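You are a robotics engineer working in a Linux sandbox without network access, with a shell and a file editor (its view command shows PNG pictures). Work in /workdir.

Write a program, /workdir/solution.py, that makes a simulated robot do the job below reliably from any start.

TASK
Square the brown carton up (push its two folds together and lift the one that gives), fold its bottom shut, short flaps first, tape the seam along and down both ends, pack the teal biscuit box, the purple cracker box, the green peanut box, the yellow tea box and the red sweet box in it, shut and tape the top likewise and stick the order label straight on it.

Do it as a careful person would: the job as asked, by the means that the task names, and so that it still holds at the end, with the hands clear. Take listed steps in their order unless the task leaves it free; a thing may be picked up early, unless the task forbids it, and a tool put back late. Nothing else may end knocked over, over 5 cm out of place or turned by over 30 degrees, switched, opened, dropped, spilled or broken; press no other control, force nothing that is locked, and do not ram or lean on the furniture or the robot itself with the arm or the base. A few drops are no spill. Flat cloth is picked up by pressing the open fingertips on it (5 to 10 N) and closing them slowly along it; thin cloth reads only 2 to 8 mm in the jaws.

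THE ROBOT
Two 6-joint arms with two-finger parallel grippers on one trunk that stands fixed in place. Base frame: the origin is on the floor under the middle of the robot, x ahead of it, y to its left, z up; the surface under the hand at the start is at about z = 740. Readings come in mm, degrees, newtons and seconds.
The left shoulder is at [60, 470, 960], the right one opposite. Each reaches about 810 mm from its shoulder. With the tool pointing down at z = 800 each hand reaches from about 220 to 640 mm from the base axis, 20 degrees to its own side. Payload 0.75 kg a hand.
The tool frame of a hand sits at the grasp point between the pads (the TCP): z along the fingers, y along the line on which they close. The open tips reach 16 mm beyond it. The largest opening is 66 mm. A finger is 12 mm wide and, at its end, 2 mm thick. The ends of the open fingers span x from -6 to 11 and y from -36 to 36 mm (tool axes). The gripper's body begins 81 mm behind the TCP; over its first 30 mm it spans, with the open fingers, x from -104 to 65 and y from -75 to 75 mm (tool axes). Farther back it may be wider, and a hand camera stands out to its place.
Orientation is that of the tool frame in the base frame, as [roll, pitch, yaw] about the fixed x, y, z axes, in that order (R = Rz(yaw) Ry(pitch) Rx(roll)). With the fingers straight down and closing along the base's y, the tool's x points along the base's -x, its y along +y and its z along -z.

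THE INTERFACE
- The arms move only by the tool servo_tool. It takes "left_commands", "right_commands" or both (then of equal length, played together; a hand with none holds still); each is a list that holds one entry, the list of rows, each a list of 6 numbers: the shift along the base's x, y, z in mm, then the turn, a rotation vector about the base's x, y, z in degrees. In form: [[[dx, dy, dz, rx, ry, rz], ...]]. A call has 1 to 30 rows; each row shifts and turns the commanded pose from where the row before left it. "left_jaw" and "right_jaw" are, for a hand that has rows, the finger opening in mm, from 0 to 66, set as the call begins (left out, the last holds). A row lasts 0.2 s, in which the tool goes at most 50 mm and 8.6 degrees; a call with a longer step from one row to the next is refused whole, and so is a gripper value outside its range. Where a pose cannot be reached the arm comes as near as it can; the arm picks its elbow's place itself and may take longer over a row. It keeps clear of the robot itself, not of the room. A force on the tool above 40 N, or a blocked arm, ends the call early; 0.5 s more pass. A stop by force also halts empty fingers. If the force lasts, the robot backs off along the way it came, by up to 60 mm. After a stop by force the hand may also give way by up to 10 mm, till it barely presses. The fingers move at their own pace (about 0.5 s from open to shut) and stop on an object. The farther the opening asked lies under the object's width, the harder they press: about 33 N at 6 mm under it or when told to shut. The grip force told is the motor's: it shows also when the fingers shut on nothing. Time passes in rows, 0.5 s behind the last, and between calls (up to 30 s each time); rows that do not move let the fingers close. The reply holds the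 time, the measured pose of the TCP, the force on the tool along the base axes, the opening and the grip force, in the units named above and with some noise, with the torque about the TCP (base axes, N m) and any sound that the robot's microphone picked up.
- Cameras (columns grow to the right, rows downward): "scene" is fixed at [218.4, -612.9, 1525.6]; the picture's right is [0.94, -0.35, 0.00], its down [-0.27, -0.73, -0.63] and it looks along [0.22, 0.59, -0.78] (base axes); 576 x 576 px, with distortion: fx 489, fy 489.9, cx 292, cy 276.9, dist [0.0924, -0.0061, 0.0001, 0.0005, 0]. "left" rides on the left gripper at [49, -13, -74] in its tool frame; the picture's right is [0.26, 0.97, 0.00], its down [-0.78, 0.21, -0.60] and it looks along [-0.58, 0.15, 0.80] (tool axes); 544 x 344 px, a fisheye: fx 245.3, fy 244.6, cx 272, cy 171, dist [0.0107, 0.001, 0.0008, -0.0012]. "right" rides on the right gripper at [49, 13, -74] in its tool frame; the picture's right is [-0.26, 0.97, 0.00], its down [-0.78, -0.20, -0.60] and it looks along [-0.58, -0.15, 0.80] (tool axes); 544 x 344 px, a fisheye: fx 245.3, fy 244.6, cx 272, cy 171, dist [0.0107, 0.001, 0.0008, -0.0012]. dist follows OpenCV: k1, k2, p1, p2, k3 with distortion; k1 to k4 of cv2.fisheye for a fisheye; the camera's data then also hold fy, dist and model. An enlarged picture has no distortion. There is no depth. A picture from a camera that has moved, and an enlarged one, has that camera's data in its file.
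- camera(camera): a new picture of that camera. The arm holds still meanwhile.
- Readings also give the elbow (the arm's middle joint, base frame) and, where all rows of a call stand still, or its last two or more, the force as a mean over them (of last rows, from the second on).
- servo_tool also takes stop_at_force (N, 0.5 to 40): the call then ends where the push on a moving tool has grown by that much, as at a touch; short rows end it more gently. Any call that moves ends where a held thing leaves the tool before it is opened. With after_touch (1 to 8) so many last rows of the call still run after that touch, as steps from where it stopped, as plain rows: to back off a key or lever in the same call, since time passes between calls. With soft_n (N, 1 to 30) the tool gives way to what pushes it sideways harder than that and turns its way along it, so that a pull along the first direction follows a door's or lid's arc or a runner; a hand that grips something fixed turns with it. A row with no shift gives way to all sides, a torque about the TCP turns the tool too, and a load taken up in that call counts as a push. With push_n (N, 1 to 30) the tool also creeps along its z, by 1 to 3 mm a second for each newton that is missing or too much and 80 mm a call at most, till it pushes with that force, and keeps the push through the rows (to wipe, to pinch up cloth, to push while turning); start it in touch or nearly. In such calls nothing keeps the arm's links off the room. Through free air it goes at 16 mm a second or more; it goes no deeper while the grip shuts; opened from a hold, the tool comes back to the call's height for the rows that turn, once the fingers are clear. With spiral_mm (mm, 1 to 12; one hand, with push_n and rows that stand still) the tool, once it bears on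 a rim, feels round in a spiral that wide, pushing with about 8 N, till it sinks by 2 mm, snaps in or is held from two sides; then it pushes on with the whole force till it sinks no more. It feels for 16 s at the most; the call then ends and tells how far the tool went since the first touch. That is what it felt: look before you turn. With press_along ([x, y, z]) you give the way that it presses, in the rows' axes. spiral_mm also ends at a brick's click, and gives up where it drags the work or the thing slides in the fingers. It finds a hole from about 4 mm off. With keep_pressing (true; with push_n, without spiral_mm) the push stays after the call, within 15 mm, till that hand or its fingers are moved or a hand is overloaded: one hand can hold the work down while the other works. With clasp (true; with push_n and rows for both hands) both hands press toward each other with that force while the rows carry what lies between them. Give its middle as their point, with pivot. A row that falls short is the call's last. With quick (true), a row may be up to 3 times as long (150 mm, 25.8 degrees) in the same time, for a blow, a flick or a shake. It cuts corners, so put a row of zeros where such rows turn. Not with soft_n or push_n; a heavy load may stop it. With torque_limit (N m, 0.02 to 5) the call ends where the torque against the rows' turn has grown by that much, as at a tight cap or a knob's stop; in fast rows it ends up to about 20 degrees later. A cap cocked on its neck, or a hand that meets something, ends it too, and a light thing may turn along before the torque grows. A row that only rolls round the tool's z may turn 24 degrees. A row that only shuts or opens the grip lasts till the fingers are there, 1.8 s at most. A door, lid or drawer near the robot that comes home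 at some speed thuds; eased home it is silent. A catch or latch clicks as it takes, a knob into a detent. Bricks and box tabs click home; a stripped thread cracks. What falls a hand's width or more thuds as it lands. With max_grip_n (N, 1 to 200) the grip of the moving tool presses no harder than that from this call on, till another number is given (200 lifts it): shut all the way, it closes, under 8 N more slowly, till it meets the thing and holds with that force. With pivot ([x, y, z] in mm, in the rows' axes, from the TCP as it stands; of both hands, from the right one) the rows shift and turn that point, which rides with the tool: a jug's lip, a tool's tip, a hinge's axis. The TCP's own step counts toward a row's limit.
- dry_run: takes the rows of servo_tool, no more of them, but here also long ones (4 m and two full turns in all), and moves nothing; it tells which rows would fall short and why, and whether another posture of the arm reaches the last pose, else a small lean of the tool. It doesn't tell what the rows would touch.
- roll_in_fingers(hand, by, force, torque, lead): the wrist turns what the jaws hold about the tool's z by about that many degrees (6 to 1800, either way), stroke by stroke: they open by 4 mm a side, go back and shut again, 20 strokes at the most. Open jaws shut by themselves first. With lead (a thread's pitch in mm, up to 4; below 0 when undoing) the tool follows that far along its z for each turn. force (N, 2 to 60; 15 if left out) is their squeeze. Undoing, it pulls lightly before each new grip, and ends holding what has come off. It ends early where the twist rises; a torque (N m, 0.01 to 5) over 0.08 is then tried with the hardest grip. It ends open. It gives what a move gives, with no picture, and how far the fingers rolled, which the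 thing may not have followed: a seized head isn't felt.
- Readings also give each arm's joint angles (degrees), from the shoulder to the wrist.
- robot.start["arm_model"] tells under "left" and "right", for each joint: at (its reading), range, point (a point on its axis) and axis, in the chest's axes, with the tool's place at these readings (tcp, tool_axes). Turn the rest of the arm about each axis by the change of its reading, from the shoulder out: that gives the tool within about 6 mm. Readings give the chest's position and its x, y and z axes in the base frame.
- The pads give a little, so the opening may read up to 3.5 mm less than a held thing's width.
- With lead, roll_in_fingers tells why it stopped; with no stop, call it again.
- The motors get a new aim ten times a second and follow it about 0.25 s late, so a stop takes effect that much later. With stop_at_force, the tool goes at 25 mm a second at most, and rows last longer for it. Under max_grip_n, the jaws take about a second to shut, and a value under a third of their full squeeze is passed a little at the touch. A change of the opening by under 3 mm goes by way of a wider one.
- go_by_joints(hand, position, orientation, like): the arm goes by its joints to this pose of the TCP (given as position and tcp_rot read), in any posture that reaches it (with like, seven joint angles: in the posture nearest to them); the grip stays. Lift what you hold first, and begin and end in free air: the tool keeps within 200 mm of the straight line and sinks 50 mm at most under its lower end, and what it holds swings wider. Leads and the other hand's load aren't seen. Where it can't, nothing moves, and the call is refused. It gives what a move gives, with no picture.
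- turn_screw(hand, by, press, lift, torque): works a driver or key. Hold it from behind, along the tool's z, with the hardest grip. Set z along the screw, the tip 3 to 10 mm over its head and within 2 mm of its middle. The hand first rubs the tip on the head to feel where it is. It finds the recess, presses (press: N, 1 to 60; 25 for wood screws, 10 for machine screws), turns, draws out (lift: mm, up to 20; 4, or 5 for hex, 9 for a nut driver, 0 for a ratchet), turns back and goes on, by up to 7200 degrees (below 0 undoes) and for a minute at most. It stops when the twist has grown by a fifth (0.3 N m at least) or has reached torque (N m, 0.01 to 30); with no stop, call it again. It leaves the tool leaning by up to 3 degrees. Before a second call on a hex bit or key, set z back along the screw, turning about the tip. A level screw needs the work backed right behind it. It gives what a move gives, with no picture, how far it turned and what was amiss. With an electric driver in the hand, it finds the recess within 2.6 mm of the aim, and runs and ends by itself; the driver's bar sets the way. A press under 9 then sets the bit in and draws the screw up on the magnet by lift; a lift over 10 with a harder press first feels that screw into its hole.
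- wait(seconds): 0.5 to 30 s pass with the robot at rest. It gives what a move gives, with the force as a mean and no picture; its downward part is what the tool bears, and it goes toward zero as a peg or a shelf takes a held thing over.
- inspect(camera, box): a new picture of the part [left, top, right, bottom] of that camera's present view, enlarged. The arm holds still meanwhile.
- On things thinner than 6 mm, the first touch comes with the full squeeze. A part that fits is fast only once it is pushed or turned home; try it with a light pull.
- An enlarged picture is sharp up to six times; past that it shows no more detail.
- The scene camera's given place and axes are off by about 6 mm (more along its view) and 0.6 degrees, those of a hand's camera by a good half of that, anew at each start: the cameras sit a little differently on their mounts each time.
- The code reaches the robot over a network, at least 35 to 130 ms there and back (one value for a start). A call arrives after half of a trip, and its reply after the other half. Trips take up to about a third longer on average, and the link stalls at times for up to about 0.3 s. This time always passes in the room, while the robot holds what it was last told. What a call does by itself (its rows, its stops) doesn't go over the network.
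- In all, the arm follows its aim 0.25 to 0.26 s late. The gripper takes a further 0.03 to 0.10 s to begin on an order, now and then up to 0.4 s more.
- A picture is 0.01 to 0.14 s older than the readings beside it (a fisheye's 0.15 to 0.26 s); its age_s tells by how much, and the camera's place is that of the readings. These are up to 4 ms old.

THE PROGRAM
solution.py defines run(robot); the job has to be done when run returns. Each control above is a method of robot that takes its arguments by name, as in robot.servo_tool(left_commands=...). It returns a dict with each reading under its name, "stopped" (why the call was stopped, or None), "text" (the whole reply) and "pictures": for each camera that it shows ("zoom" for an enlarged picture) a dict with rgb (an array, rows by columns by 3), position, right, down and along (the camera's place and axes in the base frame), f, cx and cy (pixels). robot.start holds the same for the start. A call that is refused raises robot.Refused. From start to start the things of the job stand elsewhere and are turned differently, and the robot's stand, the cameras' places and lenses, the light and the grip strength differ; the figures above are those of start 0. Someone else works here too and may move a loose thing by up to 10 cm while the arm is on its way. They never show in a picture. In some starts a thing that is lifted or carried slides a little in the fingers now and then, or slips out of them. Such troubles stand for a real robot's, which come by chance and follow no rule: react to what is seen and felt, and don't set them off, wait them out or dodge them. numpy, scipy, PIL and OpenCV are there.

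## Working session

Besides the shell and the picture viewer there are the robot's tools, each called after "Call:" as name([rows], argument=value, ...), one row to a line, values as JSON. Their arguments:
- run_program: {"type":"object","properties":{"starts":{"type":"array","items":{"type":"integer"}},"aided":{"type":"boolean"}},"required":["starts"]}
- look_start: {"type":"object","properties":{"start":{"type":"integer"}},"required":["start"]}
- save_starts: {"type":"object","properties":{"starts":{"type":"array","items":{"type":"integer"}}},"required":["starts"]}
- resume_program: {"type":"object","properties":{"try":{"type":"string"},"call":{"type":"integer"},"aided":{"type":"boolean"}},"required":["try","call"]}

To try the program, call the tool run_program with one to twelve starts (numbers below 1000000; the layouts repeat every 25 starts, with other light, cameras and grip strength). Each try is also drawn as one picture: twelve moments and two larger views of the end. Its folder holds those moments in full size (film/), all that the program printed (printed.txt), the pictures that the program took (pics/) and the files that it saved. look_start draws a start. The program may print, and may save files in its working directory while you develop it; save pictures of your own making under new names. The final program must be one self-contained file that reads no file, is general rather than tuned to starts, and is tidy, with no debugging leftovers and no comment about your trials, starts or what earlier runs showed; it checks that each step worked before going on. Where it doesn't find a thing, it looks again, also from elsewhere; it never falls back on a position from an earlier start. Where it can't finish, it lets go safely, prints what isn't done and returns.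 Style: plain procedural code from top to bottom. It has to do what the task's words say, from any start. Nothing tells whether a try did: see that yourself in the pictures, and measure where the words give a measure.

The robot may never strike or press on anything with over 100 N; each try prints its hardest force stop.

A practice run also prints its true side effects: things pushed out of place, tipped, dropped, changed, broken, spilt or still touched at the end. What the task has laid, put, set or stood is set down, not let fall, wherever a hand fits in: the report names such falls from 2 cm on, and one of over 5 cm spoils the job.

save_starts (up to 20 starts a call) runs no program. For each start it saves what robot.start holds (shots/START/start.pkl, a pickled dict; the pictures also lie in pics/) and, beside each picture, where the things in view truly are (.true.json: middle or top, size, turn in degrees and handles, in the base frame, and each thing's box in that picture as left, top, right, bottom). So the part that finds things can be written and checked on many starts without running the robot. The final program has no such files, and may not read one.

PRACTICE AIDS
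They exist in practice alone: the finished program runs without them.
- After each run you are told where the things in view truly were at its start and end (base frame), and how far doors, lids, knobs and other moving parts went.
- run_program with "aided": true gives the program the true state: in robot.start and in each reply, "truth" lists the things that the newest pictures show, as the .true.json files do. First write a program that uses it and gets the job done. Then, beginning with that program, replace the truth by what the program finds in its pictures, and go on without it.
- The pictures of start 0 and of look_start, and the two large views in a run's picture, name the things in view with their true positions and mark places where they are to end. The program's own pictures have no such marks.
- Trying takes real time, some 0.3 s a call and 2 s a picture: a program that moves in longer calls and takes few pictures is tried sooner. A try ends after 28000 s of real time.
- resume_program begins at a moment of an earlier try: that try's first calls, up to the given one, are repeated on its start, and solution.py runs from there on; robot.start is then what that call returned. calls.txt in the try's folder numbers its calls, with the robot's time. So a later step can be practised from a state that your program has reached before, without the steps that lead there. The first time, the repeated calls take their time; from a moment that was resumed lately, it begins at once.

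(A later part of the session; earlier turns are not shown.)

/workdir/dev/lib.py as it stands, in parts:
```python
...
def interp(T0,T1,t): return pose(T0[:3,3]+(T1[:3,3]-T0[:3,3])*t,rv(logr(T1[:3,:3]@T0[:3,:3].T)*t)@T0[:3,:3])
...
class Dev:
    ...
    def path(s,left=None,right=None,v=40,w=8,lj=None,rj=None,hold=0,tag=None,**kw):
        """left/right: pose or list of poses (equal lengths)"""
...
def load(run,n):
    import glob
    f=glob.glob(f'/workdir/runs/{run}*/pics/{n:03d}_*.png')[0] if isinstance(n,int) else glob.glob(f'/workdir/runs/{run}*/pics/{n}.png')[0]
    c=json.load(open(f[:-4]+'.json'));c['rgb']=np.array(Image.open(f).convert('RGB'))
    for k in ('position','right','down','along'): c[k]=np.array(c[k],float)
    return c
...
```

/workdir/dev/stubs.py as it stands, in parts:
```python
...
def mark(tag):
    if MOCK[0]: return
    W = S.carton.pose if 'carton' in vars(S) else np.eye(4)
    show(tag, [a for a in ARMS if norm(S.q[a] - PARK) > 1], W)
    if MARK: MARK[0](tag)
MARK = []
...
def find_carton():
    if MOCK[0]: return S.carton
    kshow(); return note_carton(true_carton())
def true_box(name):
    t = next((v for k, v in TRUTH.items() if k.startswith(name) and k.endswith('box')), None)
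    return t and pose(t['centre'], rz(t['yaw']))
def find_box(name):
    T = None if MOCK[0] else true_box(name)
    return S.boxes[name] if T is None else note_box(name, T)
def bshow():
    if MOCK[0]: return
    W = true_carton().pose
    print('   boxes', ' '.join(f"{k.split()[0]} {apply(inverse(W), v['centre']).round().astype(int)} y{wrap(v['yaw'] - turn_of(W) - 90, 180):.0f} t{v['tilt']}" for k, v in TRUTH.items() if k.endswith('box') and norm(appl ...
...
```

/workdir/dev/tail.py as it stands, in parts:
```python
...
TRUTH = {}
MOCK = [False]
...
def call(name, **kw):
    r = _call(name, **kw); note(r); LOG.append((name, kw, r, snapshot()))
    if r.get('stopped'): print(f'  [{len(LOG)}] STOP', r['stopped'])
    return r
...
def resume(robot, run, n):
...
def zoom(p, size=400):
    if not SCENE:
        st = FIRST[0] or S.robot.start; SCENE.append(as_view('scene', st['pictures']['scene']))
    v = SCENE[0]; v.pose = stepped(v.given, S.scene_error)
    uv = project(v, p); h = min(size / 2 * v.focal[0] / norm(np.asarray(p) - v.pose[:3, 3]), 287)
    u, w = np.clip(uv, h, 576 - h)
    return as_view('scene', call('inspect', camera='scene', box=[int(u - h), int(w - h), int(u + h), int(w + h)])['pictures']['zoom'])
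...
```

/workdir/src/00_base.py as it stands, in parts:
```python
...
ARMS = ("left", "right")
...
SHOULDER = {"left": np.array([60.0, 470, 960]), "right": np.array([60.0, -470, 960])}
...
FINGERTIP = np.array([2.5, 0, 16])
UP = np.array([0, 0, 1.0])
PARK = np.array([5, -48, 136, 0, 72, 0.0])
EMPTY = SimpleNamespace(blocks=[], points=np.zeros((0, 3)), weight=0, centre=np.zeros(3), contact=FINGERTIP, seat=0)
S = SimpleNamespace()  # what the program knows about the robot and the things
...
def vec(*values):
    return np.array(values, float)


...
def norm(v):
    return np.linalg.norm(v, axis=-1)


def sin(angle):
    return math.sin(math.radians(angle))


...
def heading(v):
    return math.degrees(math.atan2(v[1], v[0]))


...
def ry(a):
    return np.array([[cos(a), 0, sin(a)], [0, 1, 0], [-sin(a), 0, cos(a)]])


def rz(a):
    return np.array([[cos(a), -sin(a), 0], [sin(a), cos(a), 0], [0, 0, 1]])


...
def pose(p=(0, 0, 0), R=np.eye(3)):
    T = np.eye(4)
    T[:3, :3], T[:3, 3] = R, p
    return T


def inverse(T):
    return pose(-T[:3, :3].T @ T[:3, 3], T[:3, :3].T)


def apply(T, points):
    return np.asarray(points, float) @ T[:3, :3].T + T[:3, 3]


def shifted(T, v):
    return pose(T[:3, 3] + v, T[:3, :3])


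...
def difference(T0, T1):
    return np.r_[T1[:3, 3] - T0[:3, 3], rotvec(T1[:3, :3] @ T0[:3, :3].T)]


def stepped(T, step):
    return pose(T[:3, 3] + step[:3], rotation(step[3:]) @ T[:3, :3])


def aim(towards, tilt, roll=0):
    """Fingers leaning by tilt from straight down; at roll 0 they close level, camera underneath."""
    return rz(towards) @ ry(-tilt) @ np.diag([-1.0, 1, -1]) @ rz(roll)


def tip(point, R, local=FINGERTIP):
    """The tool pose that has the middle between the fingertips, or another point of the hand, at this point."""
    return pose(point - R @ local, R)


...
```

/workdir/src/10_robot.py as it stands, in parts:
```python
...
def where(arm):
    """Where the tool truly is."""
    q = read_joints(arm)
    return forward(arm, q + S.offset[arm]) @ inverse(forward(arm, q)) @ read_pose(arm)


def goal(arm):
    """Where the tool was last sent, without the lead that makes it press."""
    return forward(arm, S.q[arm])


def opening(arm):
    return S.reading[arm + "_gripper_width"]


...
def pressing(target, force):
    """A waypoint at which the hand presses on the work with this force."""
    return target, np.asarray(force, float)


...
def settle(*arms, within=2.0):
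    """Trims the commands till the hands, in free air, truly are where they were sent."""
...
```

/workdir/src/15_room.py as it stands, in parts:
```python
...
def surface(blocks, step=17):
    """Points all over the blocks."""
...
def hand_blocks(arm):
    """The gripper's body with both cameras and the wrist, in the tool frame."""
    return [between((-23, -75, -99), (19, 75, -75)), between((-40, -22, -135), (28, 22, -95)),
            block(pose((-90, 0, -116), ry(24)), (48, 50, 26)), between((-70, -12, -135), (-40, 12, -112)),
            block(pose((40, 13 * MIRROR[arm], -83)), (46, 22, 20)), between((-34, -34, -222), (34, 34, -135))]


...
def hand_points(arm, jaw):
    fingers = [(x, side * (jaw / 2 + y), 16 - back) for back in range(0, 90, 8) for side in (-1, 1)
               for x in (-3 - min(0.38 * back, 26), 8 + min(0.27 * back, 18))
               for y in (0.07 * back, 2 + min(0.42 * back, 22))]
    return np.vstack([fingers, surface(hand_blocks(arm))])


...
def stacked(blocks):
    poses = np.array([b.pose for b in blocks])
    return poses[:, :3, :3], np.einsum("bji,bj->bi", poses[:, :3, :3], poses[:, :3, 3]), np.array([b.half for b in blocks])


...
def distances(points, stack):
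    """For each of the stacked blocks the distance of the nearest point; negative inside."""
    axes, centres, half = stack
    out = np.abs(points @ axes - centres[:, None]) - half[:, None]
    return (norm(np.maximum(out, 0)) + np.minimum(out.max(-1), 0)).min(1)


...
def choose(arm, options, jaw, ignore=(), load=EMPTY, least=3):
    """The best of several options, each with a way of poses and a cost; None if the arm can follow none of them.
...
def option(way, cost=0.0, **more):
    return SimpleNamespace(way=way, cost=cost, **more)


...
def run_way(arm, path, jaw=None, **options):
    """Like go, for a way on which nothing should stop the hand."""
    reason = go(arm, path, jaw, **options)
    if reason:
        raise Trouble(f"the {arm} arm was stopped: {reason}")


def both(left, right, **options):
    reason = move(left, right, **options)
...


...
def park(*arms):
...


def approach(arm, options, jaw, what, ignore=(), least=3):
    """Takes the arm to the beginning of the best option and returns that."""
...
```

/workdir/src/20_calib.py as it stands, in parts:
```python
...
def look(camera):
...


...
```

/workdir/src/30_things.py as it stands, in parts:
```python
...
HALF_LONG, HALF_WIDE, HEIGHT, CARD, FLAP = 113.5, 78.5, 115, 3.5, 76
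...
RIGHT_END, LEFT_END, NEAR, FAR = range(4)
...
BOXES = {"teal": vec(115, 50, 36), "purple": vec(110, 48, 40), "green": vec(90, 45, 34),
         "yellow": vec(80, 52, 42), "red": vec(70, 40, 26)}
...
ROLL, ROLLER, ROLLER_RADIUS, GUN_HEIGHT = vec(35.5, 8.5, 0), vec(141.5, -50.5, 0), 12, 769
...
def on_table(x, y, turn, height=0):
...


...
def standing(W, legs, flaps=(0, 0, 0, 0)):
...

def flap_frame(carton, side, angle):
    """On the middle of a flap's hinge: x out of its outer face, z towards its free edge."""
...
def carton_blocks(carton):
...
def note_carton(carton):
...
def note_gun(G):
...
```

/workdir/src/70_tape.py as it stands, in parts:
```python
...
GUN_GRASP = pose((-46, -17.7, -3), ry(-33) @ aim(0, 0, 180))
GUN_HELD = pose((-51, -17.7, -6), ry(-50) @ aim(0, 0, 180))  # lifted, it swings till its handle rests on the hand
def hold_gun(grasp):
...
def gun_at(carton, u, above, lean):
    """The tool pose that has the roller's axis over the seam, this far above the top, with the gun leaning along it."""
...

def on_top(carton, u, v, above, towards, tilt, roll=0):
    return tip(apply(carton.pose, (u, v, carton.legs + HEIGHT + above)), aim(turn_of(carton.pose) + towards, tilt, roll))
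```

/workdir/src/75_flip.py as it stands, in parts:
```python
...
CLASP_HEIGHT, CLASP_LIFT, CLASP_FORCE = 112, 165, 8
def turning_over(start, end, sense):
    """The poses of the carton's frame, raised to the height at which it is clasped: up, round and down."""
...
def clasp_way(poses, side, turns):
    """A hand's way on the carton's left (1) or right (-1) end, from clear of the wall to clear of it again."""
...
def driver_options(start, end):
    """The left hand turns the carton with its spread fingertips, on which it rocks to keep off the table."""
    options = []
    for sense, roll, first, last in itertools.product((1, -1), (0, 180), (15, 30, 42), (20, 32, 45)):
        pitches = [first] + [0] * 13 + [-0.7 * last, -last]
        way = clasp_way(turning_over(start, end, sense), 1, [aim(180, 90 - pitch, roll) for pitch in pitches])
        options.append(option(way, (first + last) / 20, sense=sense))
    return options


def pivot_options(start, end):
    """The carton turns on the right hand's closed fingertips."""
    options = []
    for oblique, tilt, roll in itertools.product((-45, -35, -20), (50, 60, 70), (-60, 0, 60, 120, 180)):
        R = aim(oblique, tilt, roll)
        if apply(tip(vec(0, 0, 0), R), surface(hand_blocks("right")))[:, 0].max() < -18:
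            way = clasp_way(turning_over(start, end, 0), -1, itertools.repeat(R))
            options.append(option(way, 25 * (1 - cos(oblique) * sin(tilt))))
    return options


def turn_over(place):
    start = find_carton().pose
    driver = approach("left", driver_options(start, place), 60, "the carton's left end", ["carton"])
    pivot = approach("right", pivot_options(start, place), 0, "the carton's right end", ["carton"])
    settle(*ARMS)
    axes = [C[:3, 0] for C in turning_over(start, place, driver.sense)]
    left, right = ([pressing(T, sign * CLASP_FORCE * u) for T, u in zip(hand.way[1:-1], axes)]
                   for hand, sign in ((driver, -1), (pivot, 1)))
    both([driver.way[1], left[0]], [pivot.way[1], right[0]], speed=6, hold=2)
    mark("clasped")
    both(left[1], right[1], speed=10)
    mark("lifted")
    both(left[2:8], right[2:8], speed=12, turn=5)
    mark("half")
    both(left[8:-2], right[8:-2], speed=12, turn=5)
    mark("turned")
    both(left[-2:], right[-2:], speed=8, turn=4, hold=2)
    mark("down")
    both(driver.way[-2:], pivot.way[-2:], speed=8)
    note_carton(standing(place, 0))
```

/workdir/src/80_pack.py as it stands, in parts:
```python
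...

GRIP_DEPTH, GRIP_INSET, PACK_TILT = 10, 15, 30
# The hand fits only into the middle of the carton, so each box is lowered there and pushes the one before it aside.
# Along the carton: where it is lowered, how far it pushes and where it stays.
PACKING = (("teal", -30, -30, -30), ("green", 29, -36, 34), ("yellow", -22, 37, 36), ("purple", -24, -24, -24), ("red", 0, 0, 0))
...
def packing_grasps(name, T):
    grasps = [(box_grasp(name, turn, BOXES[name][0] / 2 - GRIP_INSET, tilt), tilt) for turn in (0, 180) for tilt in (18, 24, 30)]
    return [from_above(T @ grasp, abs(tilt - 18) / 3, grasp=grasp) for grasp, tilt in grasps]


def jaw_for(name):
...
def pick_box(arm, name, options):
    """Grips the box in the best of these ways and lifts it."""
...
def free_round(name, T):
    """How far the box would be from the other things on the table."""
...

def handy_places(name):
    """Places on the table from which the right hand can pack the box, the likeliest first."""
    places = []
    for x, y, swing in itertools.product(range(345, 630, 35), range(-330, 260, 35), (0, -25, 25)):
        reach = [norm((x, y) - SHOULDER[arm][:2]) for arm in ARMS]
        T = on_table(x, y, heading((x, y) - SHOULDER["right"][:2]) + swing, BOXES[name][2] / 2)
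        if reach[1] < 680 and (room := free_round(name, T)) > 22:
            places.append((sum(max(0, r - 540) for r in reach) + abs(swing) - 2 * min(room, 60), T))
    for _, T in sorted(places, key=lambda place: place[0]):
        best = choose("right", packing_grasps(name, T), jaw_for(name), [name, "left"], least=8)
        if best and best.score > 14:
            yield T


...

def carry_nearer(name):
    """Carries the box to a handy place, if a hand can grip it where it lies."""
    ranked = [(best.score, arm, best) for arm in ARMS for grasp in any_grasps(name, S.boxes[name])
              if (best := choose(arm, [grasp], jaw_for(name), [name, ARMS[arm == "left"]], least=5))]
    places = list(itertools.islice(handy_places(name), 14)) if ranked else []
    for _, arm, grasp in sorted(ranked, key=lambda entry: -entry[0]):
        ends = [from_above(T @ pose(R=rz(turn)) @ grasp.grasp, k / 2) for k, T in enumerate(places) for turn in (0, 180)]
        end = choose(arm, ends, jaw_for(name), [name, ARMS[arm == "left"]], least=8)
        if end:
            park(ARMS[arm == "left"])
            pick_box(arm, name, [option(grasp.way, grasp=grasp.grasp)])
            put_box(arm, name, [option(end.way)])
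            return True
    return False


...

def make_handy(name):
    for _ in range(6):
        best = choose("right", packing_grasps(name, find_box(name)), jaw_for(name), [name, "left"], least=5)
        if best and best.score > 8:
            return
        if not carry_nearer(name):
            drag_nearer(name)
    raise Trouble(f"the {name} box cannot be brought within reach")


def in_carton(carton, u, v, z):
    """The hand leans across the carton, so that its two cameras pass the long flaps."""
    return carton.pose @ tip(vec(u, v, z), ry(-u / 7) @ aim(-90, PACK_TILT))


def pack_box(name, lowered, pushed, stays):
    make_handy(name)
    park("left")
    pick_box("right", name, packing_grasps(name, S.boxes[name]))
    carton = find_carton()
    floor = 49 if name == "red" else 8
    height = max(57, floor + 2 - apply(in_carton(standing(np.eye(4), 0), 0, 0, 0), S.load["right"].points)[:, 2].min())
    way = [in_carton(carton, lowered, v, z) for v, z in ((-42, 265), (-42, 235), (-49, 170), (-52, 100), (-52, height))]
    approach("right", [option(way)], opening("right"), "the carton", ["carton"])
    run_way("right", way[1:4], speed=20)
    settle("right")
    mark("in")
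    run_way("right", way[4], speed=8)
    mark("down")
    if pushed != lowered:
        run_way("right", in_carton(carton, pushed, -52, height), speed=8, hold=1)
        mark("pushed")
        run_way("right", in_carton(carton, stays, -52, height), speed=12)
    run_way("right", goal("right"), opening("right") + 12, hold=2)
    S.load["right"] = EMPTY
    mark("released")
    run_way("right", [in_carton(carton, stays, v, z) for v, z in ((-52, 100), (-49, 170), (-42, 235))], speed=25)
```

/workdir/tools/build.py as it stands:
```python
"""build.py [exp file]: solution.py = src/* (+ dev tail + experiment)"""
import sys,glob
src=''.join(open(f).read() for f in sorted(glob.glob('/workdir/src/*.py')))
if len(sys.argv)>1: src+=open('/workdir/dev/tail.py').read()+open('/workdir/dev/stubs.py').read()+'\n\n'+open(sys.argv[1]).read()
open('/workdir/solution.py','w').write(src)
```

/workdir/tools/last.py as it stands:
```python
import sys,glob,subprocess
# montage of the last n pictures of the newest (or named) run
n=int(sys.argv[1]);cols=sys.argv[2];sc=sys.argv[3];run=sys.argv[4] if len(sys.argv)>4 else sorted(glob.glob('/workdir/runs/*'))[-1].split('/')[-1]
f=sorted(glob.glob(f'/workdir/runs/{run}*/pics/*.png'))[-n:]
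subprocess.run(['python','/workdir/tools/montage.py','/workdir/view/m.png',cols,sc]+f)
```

```bash
cd /workdir; cat > src/60_flaps.py <<'E'


# ---------------------------------------------------------------- folding the flaps
# A finger presses a flap's edge straight down while it follows the edge's arc, so the light carton does not slide.

def edge_of(carton, side, angle, along, reach=FLAP):
    return apply(flap_frame(carton, side, angle), (CARD / 2, along, reach))


def short_flap_way(carton, side, tilt, across):
    """The closed fingers lean over the flap's edge, then their tips push it far past shut, as it springs back."""
    sign, way = (1 if side == LEFT_END else -1), []
    for angle in (0, 6, 12, 22, 35, 50, 65, 80, 95, 110, 125, 137, 152 if carton.legs else 146):
        lean = np.interp(angle, (50, 95), (30, 0))
        R = carton.pose[:3, :3] @ ry(-sign * lean) @ aim(-90, tilt)
        back = 18 if angle <= 50 else 0
        face = vec(2.5, -sign * (2 + 0.42 * back), 16 - back) if back else FINGERTIP + vec(4 * sin(tilt), 0, 0)
        way.append(tip(edge_of(carton, side, angle, sign * across, FLAP - 18 + back), R, face))
    return [shifted(way[0], UP * 45), shifted(way[0], UP * 10), *way]


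def short_flap_options(carton, side):
    return [option(short_flap_way(carton, side, tilt, across), abs(tilt - 24) / 4) for tilt, across in ((18, -30), (24, -40), (30, -50))]


def fold_short_flap(side):
    way = approach("right", short_flap_options(find_carton(), side), 0, "a short flap", ["carton"]).way
    run_way("right", way[1], speed=15)
    settle("right")
    run_way("right", [pressing(way[2], -UP * 3)] + [pressing(T, -UP * 7) for T in way[3:6]], speed=8, turn=4)
    mark("22")
    run_way("right", [pressing(T, -UP * 7) for T in way[6:10]], speed=8, turn=4)
    mark("80")
    run_way("right", [pressing(T, -UP * 9) for T in way[10:]], speed=8, turn=4)
    mark("over")
    call("wait", seconds=12)
    run_way("right", way[-1:9:-1] + [shifted(way[10], UP * 60), shifted(way[10], UP * 125)], speed=20)
    S.carton.flaps[side] = 90
    note_carton(S.carton)
    mark("left")


def long_flap_way(carton, side, steepest):
    """The undersides of the spread fingers lie across the flap's edge."""
    way = []
    for angle in (0, 5, 10, 20, 30, 40, 50, 60, 70, *((80, 86) if side == NEAR else (76,))):
        tilt = min(steepest, 134 - angle) if side == NEAR else 60
        edge = edge_of(carton, side, angle, 10 if side == NEAR else -10) - carton.pose[:3, 1] * CARD / 2 * (1 if side == NEAR else -1)
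        way.append(tip(edge, carton.pose[:3, :3] @ aim(-90, tilt), vec(13.4, 0, -4)))
    return [shifted(way[0], UP * 40), shifted(way[0], UP * 10), *way]


def long_flap_options(carton, side):
    return [option(long_flap_way(carton, side, tilt), (84 - tilt) / 4) for tilt in (84, 73, 62)]


def fold_long_flap(side):
    way = approach("right", long_flap_options(find_carton(), side), 36, "a long flap", ["carton"]).way
    run_way("right", way[1], speed=15)
    settle("right")
    run_way("right", [pressing(way[2], -UP * 3)] + [pressing(T, -UP * 8.5) for T in way[3:]], speed=8, turn=4)
    mark("long")
    if side == NEAR:
        call("wait", seconds=4)
        run_way("right", shifted(way[-2], UP * 110 + S.carton.pose[:3, 1] * 20))
    S.carton.flaps[side] = 50 if side == NEAR else 88
    note_carton(S.carton)


def on_top(carton, u, v, above, towards, tilt):
    return carton.pose @ tip(vec(u, v, carton.legs + HEIGHT + above), aim(towards, tilt))


def holding_options(carton):
    """The left hand's spread fingertips on both long flaps, at the left end."""
    return [option([on_top(carton, 84, 0, above, 180, tilt) for above in (70, 32, 4, 0)], abs(tilt - 48) / 3) for tilt in (40, 48, 56)]


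def hold_flaps():
    way = approach("left", holding_options(find_carton()), 62, "the long flaps", ["carton"]).way
    run_way("left", way[1])
    settle("left")
    run_way("left", [way[2], pressing(way[3], -UP * 18)], speed=10)
    run_way("right", [goal("right"), shifted(goal("right"), UP * 40 - S.carton.pose[:3, 0] * 20)], speed=15)
    S.carton.flaps = [90] * 4
    note_carton(S.carton)
    mark("held")
E
python3 - <<'E'
p='/workdir/src/70_tape.py';s=open(p).read()
s=s[:s.index('def on_top')].rstrip()+'''


def gun_options(G):
    T = G @ GUN_GRASP
    return [option([shifted(T, UP * up), shifted(T, UP * 45), T], up / 50) for up in (70, 130)]


def fetch_gun():
    approach("right", gun_options(S.gun), 50, "the tape gun", ["gun"])
    T = find_gun() @ GUN_GRASP
    run_way("right", shifted(T, UP * 40))
    settle("right")
    run_way("right", T, speed=12)
    run_way("right", T, 0, hold=3)
    mark("gun gripped")
    run_way("right", [pressing(shifted(T, UP * 30), UP * 5.5), pressing(shifted(T, UP * 110), UP * 5.5)], speed=15)
    hold_gun(GUN_HELD)
    S.force["right"] = np.zeros(3)
    mark("gun lifted")


def taping_way(carton):
    """Up the right end, along the seam and down the left end, hopping over the edges: the stages of the gun's way."""
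    wall = HALF_LONG + ROLLER_RADIUS
    stages = dict(start=[(-wall - 25, 30, 8), (-wall - 12, -48, 8)], first_end=[(-wall, -48, 8), (-wall, -7, 8)],
                  hop_up=[(-wall - 4, -3, 8), (-wall - 3, 20, 8), (-101, 20, 8)], first_half=[(-101, 12, 8), (-50, 12, 8)],
                  second_half=[(0, 12, 0), (104, 12, -58)], hop_down=[(106, 18, -58), (wall + 7, 15, -58), (wall + 7, -7, -58)],
                  last_end=[(wall, -7, -58), (wall, -50, -58)], cut=[(wall, -50, -32)],
                  away=[(wall + 40, -40, -32), (wall + 30, 50, -25), (40, 70, 0)])
    return SimpleNamespace(**{name: [gun_at(carton, *place) for place in places] for name, places in stages.items()})


def taping_options(carton):
    return [option([T for stage in vars(taping_way(carton)).values() for T in stage])]


def steadying_options(carton):
    """The left hand's closed fingertips on the far edge of the top, clear of the gun."""
    return [option([on_top(carton, 60, -62, above, towards, tilt) for above in (45, 6, 0)], abs(towards - 130) / 3 + (tilt - 58) / 2)
            for towards in (120, 130, 140) for tilt in (58, 66)]


def tape_seam():
    carton = find_carton()
    way, (u, v) = taping_way(carton), carton.pose[:3, :2].T

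    def roll(stage, force, speed):
        run_way("right", [pressing(T, force) for T in stage], speed=speed, turn=5, hold=1)

    approach("right", taping_options(carton), opening("right"), "the seam", ["carton", "left"], least=-5)
    run_way("right", way.start, speed=20)
    settle("right")
    run_way("right", way.first_end[0], speed=4)
    roll(way.first_end[:1], u * 7, 4)
    mark("touch")
    roll(way.first_end[1:], u * 7, 5)
    mark("first end")
    run_way("right", way.hop_up, speed=6)
    settle("right")
    roll(way.first_half[:1], -UP * 6, 4)
    roll(way.first_half[1:], v - UP * 7, 8)
    mark("first half")
    run_way("left", [goal("left"), shifted(goal("left"), UP * 30)], speed=15)
    steady = approach("left", steadying_options(carton), 0, "the carton's top", ["carton", "right"]).way
    run_way("left", [steady[1], pressing(steady[2], -UP * 18)], speed=10)
    mark("steady")
    roll(way.second_half, v - UP * 7, 8)
    mark("second half")
    run_way("right", way.hop_down, speed=6)
    settle("right")
    roll(way.last_end[:1], -u * 6, 4)
    mark("touch")
    roll(way.last_end[1:], v - u * 6, 5)
    mark("last end")
    roll(way.cut, v - u * 6, 5)
    mark("cut")
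    run_way("right", way.away[0], speed=8)
    run_way("right", way.away[1:], speed=20)
    mark("away")
    run_way("left", steady[::-1], speed=20)
'''
open(p,'w').write(s)

p='/workdir/src/80_pack.py';s=open(p).read()
s=s.replace('''def handy_places(name):
    """Places on the table from which the right hand can pack the box, the likeliest first."""
    places = []
    for x, y, swing in itertools.product(range(345, 630, 35), range(-330, 260, 35), (0, -25, 25)):
        reach = [norm((x, y) - SHOULDER[arm][:2]) for arm in ARMS]
        T = on_table(x, y, heading((x, y) - SHOULDER["right"][:2]) + swing, BOXES[name][2] / 2)
        if reach[1] < 680 and (room := free_round(name, T)) > 22:
            places.append((sum(max(0, r - 540) for r in reach) + abs(swing) - 2 * min(room, 60), T))
    for _, T in sorted(places, key=lambda place: place[0]):
        best = choose("right", packing_grasps(name, T), jaw_for(name), [name, "left"], least=8)
        if best and best.score > 14:
            yield T
''','''def packer_for(name, T, packers, least):
    """The arm that can grip a box lying so in the way that packing needs, if there is one."""
    ranked = [(best.score, arm) for arm in packers if (best := choose(arm, packing_grasps(name, T), jaw_for(name), [name, *ARMS], least=5))]
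    return max(ranked)[1] if ranked and max(ranked)[0] > least else None


def handy_places(name, carrier, packers):
    """Places on the table from which the box can be packed, the likeliest first."""
    places = []
    for arm, x, y, swing in itertools.product(packers, range(345, 630, 35), range(-330, 340, 35), (0, -25, 25)):
        reach = [norm((x, y) - SHOULDER[a][:2]) for a in (arm, carrier)]
        T = on_table(x, y, heading((x, y) - SHOULDER[arm][:2]) + swing, BOXES[name][2] / 2)
        if max(reach) < 690 and y < S.left_edge - 60 and (room := free_round(name, T)) > 20:
            places.append((sum(max(0, r - 540) for r in reach) + abs(swing) - 2 * min(room, 50), T))
    return (T for _, T in sorted(places, key=lambda place: place[0]) if packer_for(name, T, packers, 16))
''')
s=s.replace('''def carry_nearer(name):''','''def carry_nearer(name, packers):''').replace('''    places = list(itertools.islice(handy_places(name), 14)) if ranked else []
''','''    places = {arm: list(itertools.islice(handy_places(name, arm, packers), 14)) for arm in {entry[1] for entry in ranked}}
''').replace("enumerate(places) for turn","enumerate(places[arm]) for turn").replace('[name, ARMS[arm == "left"]]','[name, *ARMS]')
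s=s.replace('''def make_handy(name):
    for _ in range(6):
        best = choose("right", packing_grasps(name, find_box(name)), jaw_for(name), [name, "left"], least=5)
        if best and best.score > 8:
            return
        if not carry_nearer(name):
''','''def make_handy(name, packers):
    """Moves the box till an arm can pack it, and returns that arm."""
    for _ in range(6):
        arm = packer_for(name, find_box(name), packers, 10)
        if arm:
            return arm
        if not carry_nearer(name, packers):
''')
s=s[:s.index('def pack_box')]+'''def packers_of(carton):
    way = [in_carton(carton, *place) for place in ((0, -42, 265), (-37, -52, 57), (37, -52, 57))]
    return [arm for arm in ARMS if choose(arm, [option(way)], 50, ["carton", *ARMS])]


def pack_box(name, lowered, pushed, stays):
    arm = make_handy(name, packers_of(find_carton()))
    park(ARMS[arm == "left"])
    pick_box(arm, name, packing_grasps(name, S.boxes[name]))
    carton = find_carton()
    floor = 49 if name == "red" else 8
    height = max(57, floor + 2 - apply(in_carton(standing(np.eye(4), 0), 0, 0, 0), S.load[arm].points)[:, 2].min())
    way = [in_carton(carton, lowered, v, z) for v, z in ((-42, 265), (-42, 235), (-49, 170), (-52, 100), (-52, height))]
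    approach(arm, [option(way)], opening(arm), "the carton", ["carton"], least=-2)
    run_way(arm, way[1:4], speed=20)
    settle(arm)
    mark("in")
    run_way(arm, way[4], speed=8)
    mark("down")
    if pushed != lowered:
        run_way(arm, in_carton(carton, pushed, -52, height), speed=8, hold=1)
        mark("pushed")
        run_way(arm, in_carton(carton, stays, -52, height), speed=12)
    run_way(arm, goal(arm), opening(arm) + 12, hold=2)
    S.load[arm] = EMPTY
    mark("released")
    run_way(arm, [in_carton(carton, stays, v, z) for v, z in ((-52, 100), (-49, 170), (-42, 235))], speed=25)
'''
open(p,'w').write(s)

p='/workdir/src/75_flip.py';s=open(p).read()
s+='''

def sliding_options(start, end):
    """The left hand's spread fingertips and the right hand's closed ones shove the upright carton along the table."""
    poses = [stepped(start, difference(start, end) * t) @ pose(UP * 70) for t in np.linspace(0, 1, 5)]
    return poses, [option(clasp_way(poses, 1, itertools.repeat(aim(180, tilt))), abs(tilt - 50) / 5) for tilt in (35, 42, 50, 60)]


def slide_carton(place):
    poses, options = sliding_options(find_carton().pose, place)
    driver = approach("left", options, 60, "the carton's left end", ["carton"])
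    pivot = approach("right", pivot_options(poses), 0, "the carton's right end", ["carton"])
    clasp(driver.way, pivot.way, poses)
    note_carton(standing(place, 0, S.carton.flaps))
'''
s=s.replace('''def pivot_options(start, end):''','''def pivot_options(poses):''').replace("clasp_way(turning_over(start, end, 0), -1,","clasp_way(poses, -1,")
a=s.index('def turn_over');b=s.index('def sliding_options')
s=s[:a]+'''def clasp(left_way, right_way, poses):
    """Both hands press on the carton's ends while they go their ways."""
    left, right = ([pressing(T, sign * CLASP_FORCE * C[:3, 0]) for T, C in zip(way[1:], poses)]
                   for way, sign in ((left_way, -1), (right_way, 1)))
    settle(*ARMS)
    both([left_way[1], left[0]], [right_way[1], right[0]], speed=6, hold=2)
    mark("clasped")
    both(left[1:], right[1:], speed=11, turn=5, hold=2)
    mark("moved")
    both(left_way[-2:], right_way[-2:], speed=8)


def turn_over(place):
    start = find_carton().pose
    driver = approach("left", driver_options(start, place), 60, "the carton's left end", ["carton"])
    poses = turning_over(start, place, 0)
    clasp(driver.way, approach("right", pivot_options(poses), 0, "the carton's right end", ["carton"]).way, poses)
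    note_carton(standing(place, 0))


'''+s[b:]
s=s.replace("(first + last) / 20, sense=sense))","(first + last) / 20))")
open(p,'w').write(s)
E
cat > exp/pack1.py <<'E'
def run(robot):
    resume(robot, '055', 187); note_gun(pose((479, -311, 769), rz(2))); S.left_edge = 400
    slide_carton(on_table(375, 10, 88))
    def cb(tag):
        if tag in ('lifted', 'gripped'): t = true_box(NAME[0]); print('    box in tool, error', (apply(inverse(where('left' if norm(S.q['left'] - PARK) > 1 else 'right')), t[:3, 3]) - inverse(S.grasp)[:3, 3]) if tag == 'lifted' else '', [v['tilt'] for k, v in TRUTH.items() if k.startswith(NAME[0]) and k.endswith('box')])
        if tag in ('down', 'pushed', 'released'): bshow()
    MARK.append(cb); NAME = ['']; park(*ARMS)
    for plan in PACKING:
        NAME[0] = plan[0]; print(plan, packers_of(S.carton))
        pack_box(*plan); find_carton(); bshow(); S.room.pop(plan[0], None)
        if not MOCK[0]: look('left')
    park(*ARMS); zoom(apply(S.carton.pose, (0, 0, 100)), 420)
E
python3 tools/build.py exp/pack1.py; time timeout 500 python3 tools/mock2.py
```

```text
   call 190 right: feeder 8
   call 191 right: feeder 8
('teal', -30, -30, -30) ['left', 'right']
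   call 197 left: teal 8
   call 198 left: teal 8
   call 199 left: table 0
   call 201 left: carton 3
   call 202 left: carton 2
   call 203 left: carton 2
('green', 29, -36, 34) ['left', 'right']
   call 209 left: table 0
   call 211 left: carton 3
   call 212 left: carton 3
   call 213 left: carton 3
   call 214 left: carton 3
   call 215 left: carton 3
   call 216 left: carton 7
('yellow', -22, 37, 36) ['left', 'right']
   call 219 left: yellow -4
   call 220 left: yellow -4
   call 224 left: yellow 7
   call 225 left: yellow 7
   call 226 left: table 0
   call 228 left: carton 8
   call 229 left: carton 8
   call 230 left: carton 5
   call 231 left: carton 5
   call 232 left: carton 6
   call 233 left: carton 6
('purple', -24, -24, -24) ['left', 'right']
   call 238 left: table 0
   call 240 left: carton 2
   call 241 left: carton 2
   call 242 left: carton 2
('red', 0, 0, 0) ['left', 'right']
   call 248 left: table 0
   call 250 left: carton 5
   call 251 left: carton 5
   call 252 left: carton 5
mock ok, time 148 calls 255
real	0m5.973s
user	0m6.104s
sys	0m0.045s
```

```bash
cd /workdir; cat > /tmp/t.py <<'E'
import sys;sys.path.insert(0,'/workdir/dev')
from sol import *
import sol
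c=standing(np.eye(4),0);st=stacked(carton_blocks(c)[1:])
P=np.vstack([surface(hand_blocks('left'),4),hand_points('left',54)[:96]])
for tilt in (26,30):
  sol.PACK_TILT=tilt
  for z in (57,62,100,130,160,190,215):
    print(tilt,z,[(v,[round(distances(apply(in_carton(c,u,v,z),P),st).min()) for u in (0,37)]) for v in (-40,-44,-48,-52)])
E
timeout 300 python3 /tmp/t.py
```

```text
26 57 [(-40, [13, 5]), (-44, [14, 5]), (-48, [14, 5]), (-52, [14, 5])]
26 62 [(-40, [13, 5]), (-44, [17, 5]), (-48, [19, 5]), (-52, [18, 5])]
26 100 [(-40, [13, 5]), (-44, [17, 5]), (-48, [21, 5]), (-52, [18, 5])]
26 130 [(-40, [17, 16]), (-44, [21, 20]), (-48, [22, 22]), (-52, [18, 18])]
26 160 [(-40, [30, 30]), (-44, [26, 26]), (-48, [22, 22]), (-52, [18, 18])]
26 190 [(-40, [30, 30]), (-44, [26, 26]), (-48, [22, 22]), (-52, [18, 18])]
26 215 [(-40, [41, 40]), (-44, [39, 37]), (-48, [36, 34]), (-52, [34, 31])]
30 57 [(-40, [2, 0]), (-44, [6, 4]), (-48, [9, 5]), (-52, [13, 5])]
30 62 [(-40, [5, 3]), (-44, [8, 5]), (-48, [12, 5]), (-52, [15, 5])]
30 100 [(-40, [8, 5]), (-44, [12, 5]), (-48, [16, 5]), (-52, [18, 5])]
30 130 [(-40, [10, 9]), (-44, [13, 12]), (-48, [17, 16]), (-52, [18, 18])]
30 160 [(-40, [25, 24]), (-44, [26, 26]), (-48, [22, 22]), (-52, [18, 18])]
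30 190 [(-40, [30, 30]), (-44, [27, 26]), (-48, [23, 22]), (-52, [19, 18])]
30 215 [(-40, [42, 40]), (-44, [39, 37]), (-48, [36, 34]), (-52, [34, 32])]
```

```bash
cd /workdir; python3 - <<'E'
p='/workdir/src/80_pack.py';s=open(p).read()
s=s.replace("10, 15, 30\n","10, 15, 26\n").replace("for tilt in (18, 24, 30)]","for tilt in (14, 20, 26)]").replace("abs(tilt - 18) / 3","(tilt - 14) / 3")
s=s.replace("def in_carton(carton, u, v, z):","def in_carton(carton, u, z):").replace("tip(vec(u, v, z), ry(-u / 7)","tip(vec(u, -44, z), ry(-u / 5)")
s=s.replace("((0, -42, 265), (-37, -52, 57), (37, -52, 57))","((0, 260), (-37, 57), (37, 57))").replace("0), 0, 0, 0), S.load","0), 0, 0), S.load")
s=s.replace("[in_carton(carton, lowered, v, z) for v, z in ((-42, 265), (-42, 235), (-49, 170), (-52, 100), (-52, height))]","[in_carton(carton, lowered, z) for z in (265, height + 45, height)]")
s=s.replace("way[1:4], speed=20","way[1], speed=20").replace("way[4], speed=8","way[2], speed=8").replace("pushed, -52, height","pushed, height").replace("stays, -52, height","stays, height")
s=s.replace("[in_carton(carton, stays, v, z) for v, z in ((-52, 100), (-49, 170), (-42, 235))]","in_carton(carton, stays, 235)")
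s=s.replace('''    run_way(arm, way[1], speed=20)
    settle(arm)
    mark("in")''','''    settle(arm, within=4)
    run_way(arm, way[1], speed=20)
    settle(arm)
    mark("in")''')
open(p,'w').write(s)
E
python3 tools/build.py exp/pack1.py; time timeout 500 python3 tools/mock2.py | grep -v ' [678]$'
```

```text
('teal', -30, -30, -30) ['left', 'right']
   call 199 left: table 0
   call 202 left: carton 1
   call 203 left: carton 1
('green', 29, -36, 34) ['left', 'right']
   call 209 left: table 0
('yellow', -22, 37, 36) ['left', 'right']
   call 219 left: yellow -4
   call 220 left: yellow -4
   call 226 left: table 0
('purple', -24, -24, -24) ['left', 'right']
   call 238 left: table 0
   call 241 left: carton 1
   call 242 left: carton 1
('red', 0, 0, 0) ['left', 'right']
   call 248 left: table 0
mock ok, time 147 calls 255
real	0m6.343s
user	0m6.454s
sys	0m0.056s
```

Call:
resume_program(try="055_start2", call=187, aided=true)

```text
start 2: the program ran to its end; ended at 519 s after 95 calls; force stops 0; side effects: none; picture: runs/056_start2/film.png
truly, at the start (base frame, mm): brown carton middle [434.0, 50.0, 742.0], turned -90.0 degrees; teal biscuit box middle [359.0, 225.0, 758.0], turned 2.0 degrees; brown carton inside top [384.0, 50.0, 818.0], turned -90.0 degrees; purple cracker box middle [319.0, 326.0, 760.0], turned 175.0 degrees; green peanut box middle [509.0, 253.0, 757.0], turned -135.0 degrees; yellow tea box middle [667.0, 123.0, 761.0], turned 96.0 degrees; red sweet box middle [606.0, 313.0, 753.0], turned -93.0 degrees; order label middle [649.0, -145.0, 815.0], turned -90.0 degrees; brown carton back bottom flap middle [340.0, -100.0, 751.0], turned to 0.0 degrees (shut 90.0, open 0.0); brown carton front bottom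 flap middle [340.0, 50.0, 742.0], turned to 0.0 degrees (shut 90.0, open 0.0); brown carton back wall middle [434.0, -100.0, 751.0], turned to 178.0 degrees (shut 90.0, open 0.0); brown carton left bottom flap middle [344.0, 85.0, 748.0], turned to 0.0 degrees (shut 90.0, open 0.0); brown carton left wall middle [434.0, 85.0, 748.0], turned to 2.0 degrees (shut 90.0, open 0.0); brown carton back top flap middle [528.0, -100.0, 751.0], turned to 0.0 degrees (shut 90.0, open 0.0); brown carton front top flap middle [528.0, 50.0, 742.0], turned to 0.0 degrees (shut 90.0, open 0.0); brown carton left top flap middle [524.0, 85.0, 748.0], turned to 0.0 degrees (shut 90.0, open 0.0)
truly, at the end (base frame, mm): brown carton middle [451.0, 10.0, 797.0], turned -94.0 degrees; teal biscuit box middle [380.0, -21.0, 765.0], turned -2.0 degrees; brown carton inside top [374.0, 15.0, 748.0], turned -94.0 degrees; purple cracker box middle [386.0, -5.0, 801.0], turned 178.0 degrees; green peanut box middle [500.0, 195.0, 757.0], turned -138.0 degrees; yellow tea box middle [398.0, 56.0, 768.0], turned 176.0 degrees; red sweet box middle [401.0, 18.0, 831.0], turned -5.0 degrees; order label middle [649.0, -145.0, 815.0], turned -90.0 degrees; blue towel middle [385.0, -545.0, 767.0], its own corners [[467.0, -512.0, 768.0], [392.0, -566.0, 752.0], [437.0, -632.0, 756.0], [357.0, -468.0, 748.0]], 21% lying open; white tray middle [389.0, -540.0, 754.0], turned -90.0 degrees; brown carton left top flap middle [381.0, 123.0, 887.0], turned to 0.9 degrees (shut 90.0, open 0.0); red tape gun middle [483.0, -311.0, 769.0], turned 2.0 degrees; brown carton right top flap middle [367.0, -100.0, 887.0], turned to -0.0 degrees (shut 90.0, open 0.0); yellow collar middle [564.0, -445.0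, 762.0], turned 85.0 degrees; brown carton left wall middle [381.0, 124.0, 797.0], turned to 87.9 degrees (shut 90.0, open 0.0); red ticket holder middle [584.0, -501.0, 766.0], turned 175.0 degrees
truly, parts that move: brown carton back bottom flap turns from 90 (shut) to 0 (open) degrees: 0 at the start, 0 to 90.4 on the way, 90 at the end; brown carton front bottom flap turns from 90 (shut) to 0 (open) degrees: 0 at the start, 0 to 90.3 on the way, 90.1 at the end; brown carton back wall turns from 90 (shut) to 0 (open) degrees: 178 at the start, 92.1 to 178 on the way, 92.1 at the end; brown carton left bottom flap turns from 90 (shut) to 0 (open) degrees: 0 at the start, 0 to 90.4 on the way, 89.8 at the end; brown carton left wall turns from 90 (shut) to 0 (open) degrees: 2 at the start, 2 to 87.9 on the way, 87.9 at the end; brown carton back top flap turns from 90 (shut) to 0 (open) degrees: 0 at the start, 0 to 0.8 on the way, 0.7 at the end; brown carton front top flap turns from 90 (shut) to 0 (open) degrees: 0 at the start, 0 to 0 on the way, -0 at the end; brown carton left top flap turns from 90 (shut) to 0 (open) degrees: 0 at the start, 0 to 1.2 on the way, 0.9 at the end
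 |L [ 202 -278   31] e[-1 -2 -1] r0 F[2 6 4] w50
    box in tool, error  [0]
[240] lifted |L [ 209 -277  100] e[ 0 -4 -1] r0 F[-1 -4 -6] w50
    box in tool, error [ 1.7 -1.8 -2.1] [0]
  K240 [374.  14. 797.] up -1.0 h 87 frB=90 leB=90
[244] in |L [-22 -44 101] e[ 0  0 -1] r0 F[-2 -1  3] w50
[245] down |L [-24 -46  69] e[-2 -2 12] r1 F[ 0  2 15] w50
   boxes teal [-31  -7  24] y1 t6 yellow [-20 -22  62] y-1 t6
[246] pushed |L [ 37 -47  65] e[ 0 -3  8] r1 F[-6 -3 -2] w50
   boxes teal [-33  -6  25] y0 t8 yellow [ 42 -22  57] y-1 t6
[248] released |L [ 37 -48  65] e[ 1 -4  8] r0 F[ 1  0 -1] w62
   boxes teal [-33  -6  25] y0 t8 yellow [ 45 -21  28] y-2 t0
  K249 [374.  12. 797.] up -1.0 h 87 bw=92 leB=90
   boxes teal [-33  -7  25] y1 t8 yellow [ 45 -22  28] y-1 t0
('purple', -24, -24, -24) ['left']
  K250 [374.  12. 797.] up -1.0 h 87 bw=92 leB=90
[256] gripped |L [310  32  31] e[1 0 1] r0 F[-3 -5  0] w46
    box in tool, error  [0]
[257] lifted |L [309  36  97] e[ 0  1 -3] r0 F[-1 -1 -8] w46
    box in tool, error [-0.1  2.1 -0.1] [0]
  K257 [375.  12. 797.] up -1.0 h 87 baB=90 bw=92 leB=90
[262] in |L [-24 -43 103] e[ 0  1 -1] r0 F[10  5  0] w46
[263] down |L [-23 -51  71] e[ 1 -7 11] r1 F[ 5  4 14] w46
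   boxes teal [-34  -8  25] y1 t6 purple [-22 -13  61] y1 t6 yellow [ 45 -22  28] y-1 t0
[264] released |L [-22 -48  59] e[ 2 -4  0] r0 F[0 0 3] w58
   boxes teal [-33  -8  25] y1 t8 purple [-19 -13  61] y1 t8 yellow [ 45 -22  28] y-1 t0
  K265 [374.  12. 797.] up -1.0 h 87 bw=92 frB=90
   boxes teal [-33  -8  25] y1 t8 purple [-19 -13  61] y1 t8 yellow [ 45 -22  28] y-1 t0
('red', 0, 0, 0) ['left']
  K266 [374.  12. 797.] up -1.0 h 87 bw=92 frB=90
[273] gripped |L [ 291 -218   16] e[-1 -1  0] r0 F[ 0 -8  6] w39
    box in tool, error  [0]
[274] lifted |L [ 297 -219   87] e[ 2 -2  1] r0 F[ 0 -4 -6] w39
    box in tool, error [ 2.3 -6.3 -0.6] [0]
  K274 [375.  13. 797.] up -1.0 h 87 frB=90 leB=90
[276] in |L [ -1 -44 124] e[-1  0  1] r0 F[-2  0  4] w39
[277] down |L [ -4 -49  93] e[-4 -5 15] r2 F[ 0  1 13] w39
   boxes teal [-34  -8  25] y1 t4 purple [-23 -14  61] y1 t4 yellow [ 45 -22  28] y-1 t0 red [  0 -27  93] y-0 t3
[278] released |L [ -2 -47  84] e[-2 -3  6] r1 F[ 0 -1  6] w51
   boxes teal [-33  -7  25] y0 t8 purple [-17 -13  61] y0 t8 yellow [ 45 -21  28] y-2 t0 red [  7 -26  90] y-3 t8
  K279 [374.  12. 797.] up -1.0 h 87 bw=92 frB=90
   boxes teal [-33  -8  25] y1 t8 purple [-17 -13  61] y1 t8 yellow [ 45 -22  28] y-1 t0 red [  7 -27  91] y-2 t8
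```

```bash
cd /workdir; head -52 runs/056_start2/printed.txt | cut -c1-170; python3 tools/last.py 6 3 0.8 056
```

```text
  K187 [414. -53. 797.] up -1.0 h 142 bw=92
[191] clasped |L [113   1  71] e[0 1 1] r0 F[18 -4  7] w60 |R [-120    1   69] e[-7  1 -1] r0 F[-8  5 -3] w0
[192] moved |L [ 133 -124   72] e[-3 -6  2] r1 F[13 -8  6] w60 |R [-4 66 69] e[-8  0 -1] r1 F[-11   1  -8] w0
('teal', -30, -30, -30) ['left', 'right']
  K195 [373.  14. 797.] up -1.0 h 87 
[203] gripped |L [214 -14  27] e[-2 -1  1] r1 F[-1 -1  0] w48
    box in tool, error  [0]
[204] lifted |L [213 -11  95] e[-3 -1 -1] r1 F[ 0 -1 -8] w48
    box in tool, error [0.6 2.8 0.9] [0]
  K204 [374.  13. 797.] up -1.0 h 88 baB=90 bw=92 frB=90 leB=90
[207] in |L [-30 -44 101] e[ 0  0 -1] r0 F[-1 -2  3] w48
[208] down |L [-31 -43  57] e[-1  1  0] r0 F[-2  0  2] w48
   boxes teal [-30  -5  41] y3 t13
[209] released |L [-31 -43  56] e[-1  1 -1] r0 F[6 3 2] w61
   boxes teal [-30  -7  25] y2 t7
  K210 [373.  13. 797.] up -1.0 h 87 bw=92 frB=90
   boxes teal [-30  -7  25] y2 t7
('green', 29, -36, 34) ['left']
  K211 [373.  13. 797.] up -1.0 h 87 bw=92 frB=90
[216] gripped |L [ 266 -145   22] e[-1  0 -2] r0 F[0 0 2] w0
    box in tool, error  [0]
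[217] lifted |L [ 263 -145   94] e[-2 -2  1] r1 F[ 0 -1 -6] w0
    box in tool, error [ 59.2 -32.2  58. ] [0]
  K217 [374.  13. 798.] up -1.0 h 88 baB=90 frB=90 leB=90
[221] in |L [ 29 -43 102] e[0 1 0] r0 F[-3 -2 -5] w0
[222] down |L [ 29 -43  57] e[0 1 0] r0 F[ 0 -1  3] w0
   boxes teal [-30  -6  25] y2 t7
[223] pushed |L [-37 -45  60] e[-1 -1  3] r0 F[10  6  4] w0
   boxes teal [-30  -7  25] y2 t7
[225] released |L [ 36 -47  57] e[ 2 -3  0] r0 F[-12  -7  -5] w12
   boxes teal [-30  -6  25] y2 t7
  K226 [373.  13. 797.] up -1.0 h 87 bw=92 leB=90
   boxes teal [-30  -7  25] y2 t7
('yellow', -22, 37, 36) ['left']
  K227 [373.  13. 797.] up -1.0 h 87 bw=92 leB=90
[232] pressed |L [ 124 -290   47] e[ 0 -2  5] r1 F[-7 -6 11] w50
[233] dragged |L [ 219 -264   48] e[-12   0   6] r2 F[ -8 -11   2] w50
[239] gripped |L [ 202 -278   31] e[-1 -2 -1] r0 F[2 6 4] w50
    box in tool, error  [0]
[240] lifted |L [ 209 -277  100] e[ 0 -4 -1] r0 F[-1 -4 -6] w50
    box in tool, error [ 1.7 -1.8 -2.1] [0]
  K240 [374.  14. 797.] up -1.0 h 87 frB=90 leB=90
[244] in |L [-22 -44 101] e[ 0  0 -1] r0 F[-2 -1  3] w50
[245] down |L [-24 -46  69] e[-2 -2 12] r1 F[ 0  2 15] w50
   boxes teal [-31  -7  24] y1 t6 yellow [-20 -22  62] y-1 t6
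[246] pushed |L [ 37 -47  65] e[ 0 -3  8] r1 F[-6 -3 -2] w50
   boxes teal [-33  -6  25] y0 t8 yellow [ 42 -22  57] y-1 t6
[248] released |L [ 37 -48  65] e[ 1 -4  8] r0 F[ 1  0 -1] w62
   boxes teal [-33  -6  25] y0 t8 yellow [ 45 -21  28] y-2 t0
  K249 [374.  12. 797.] up -1.0 h 87 bw=92 leB=90
   boxes teal [-33  -7  25] y1 t8 yellow [ 45 -22  28] y-1 t0
('purple', -24, -24, -24) ['left']
```

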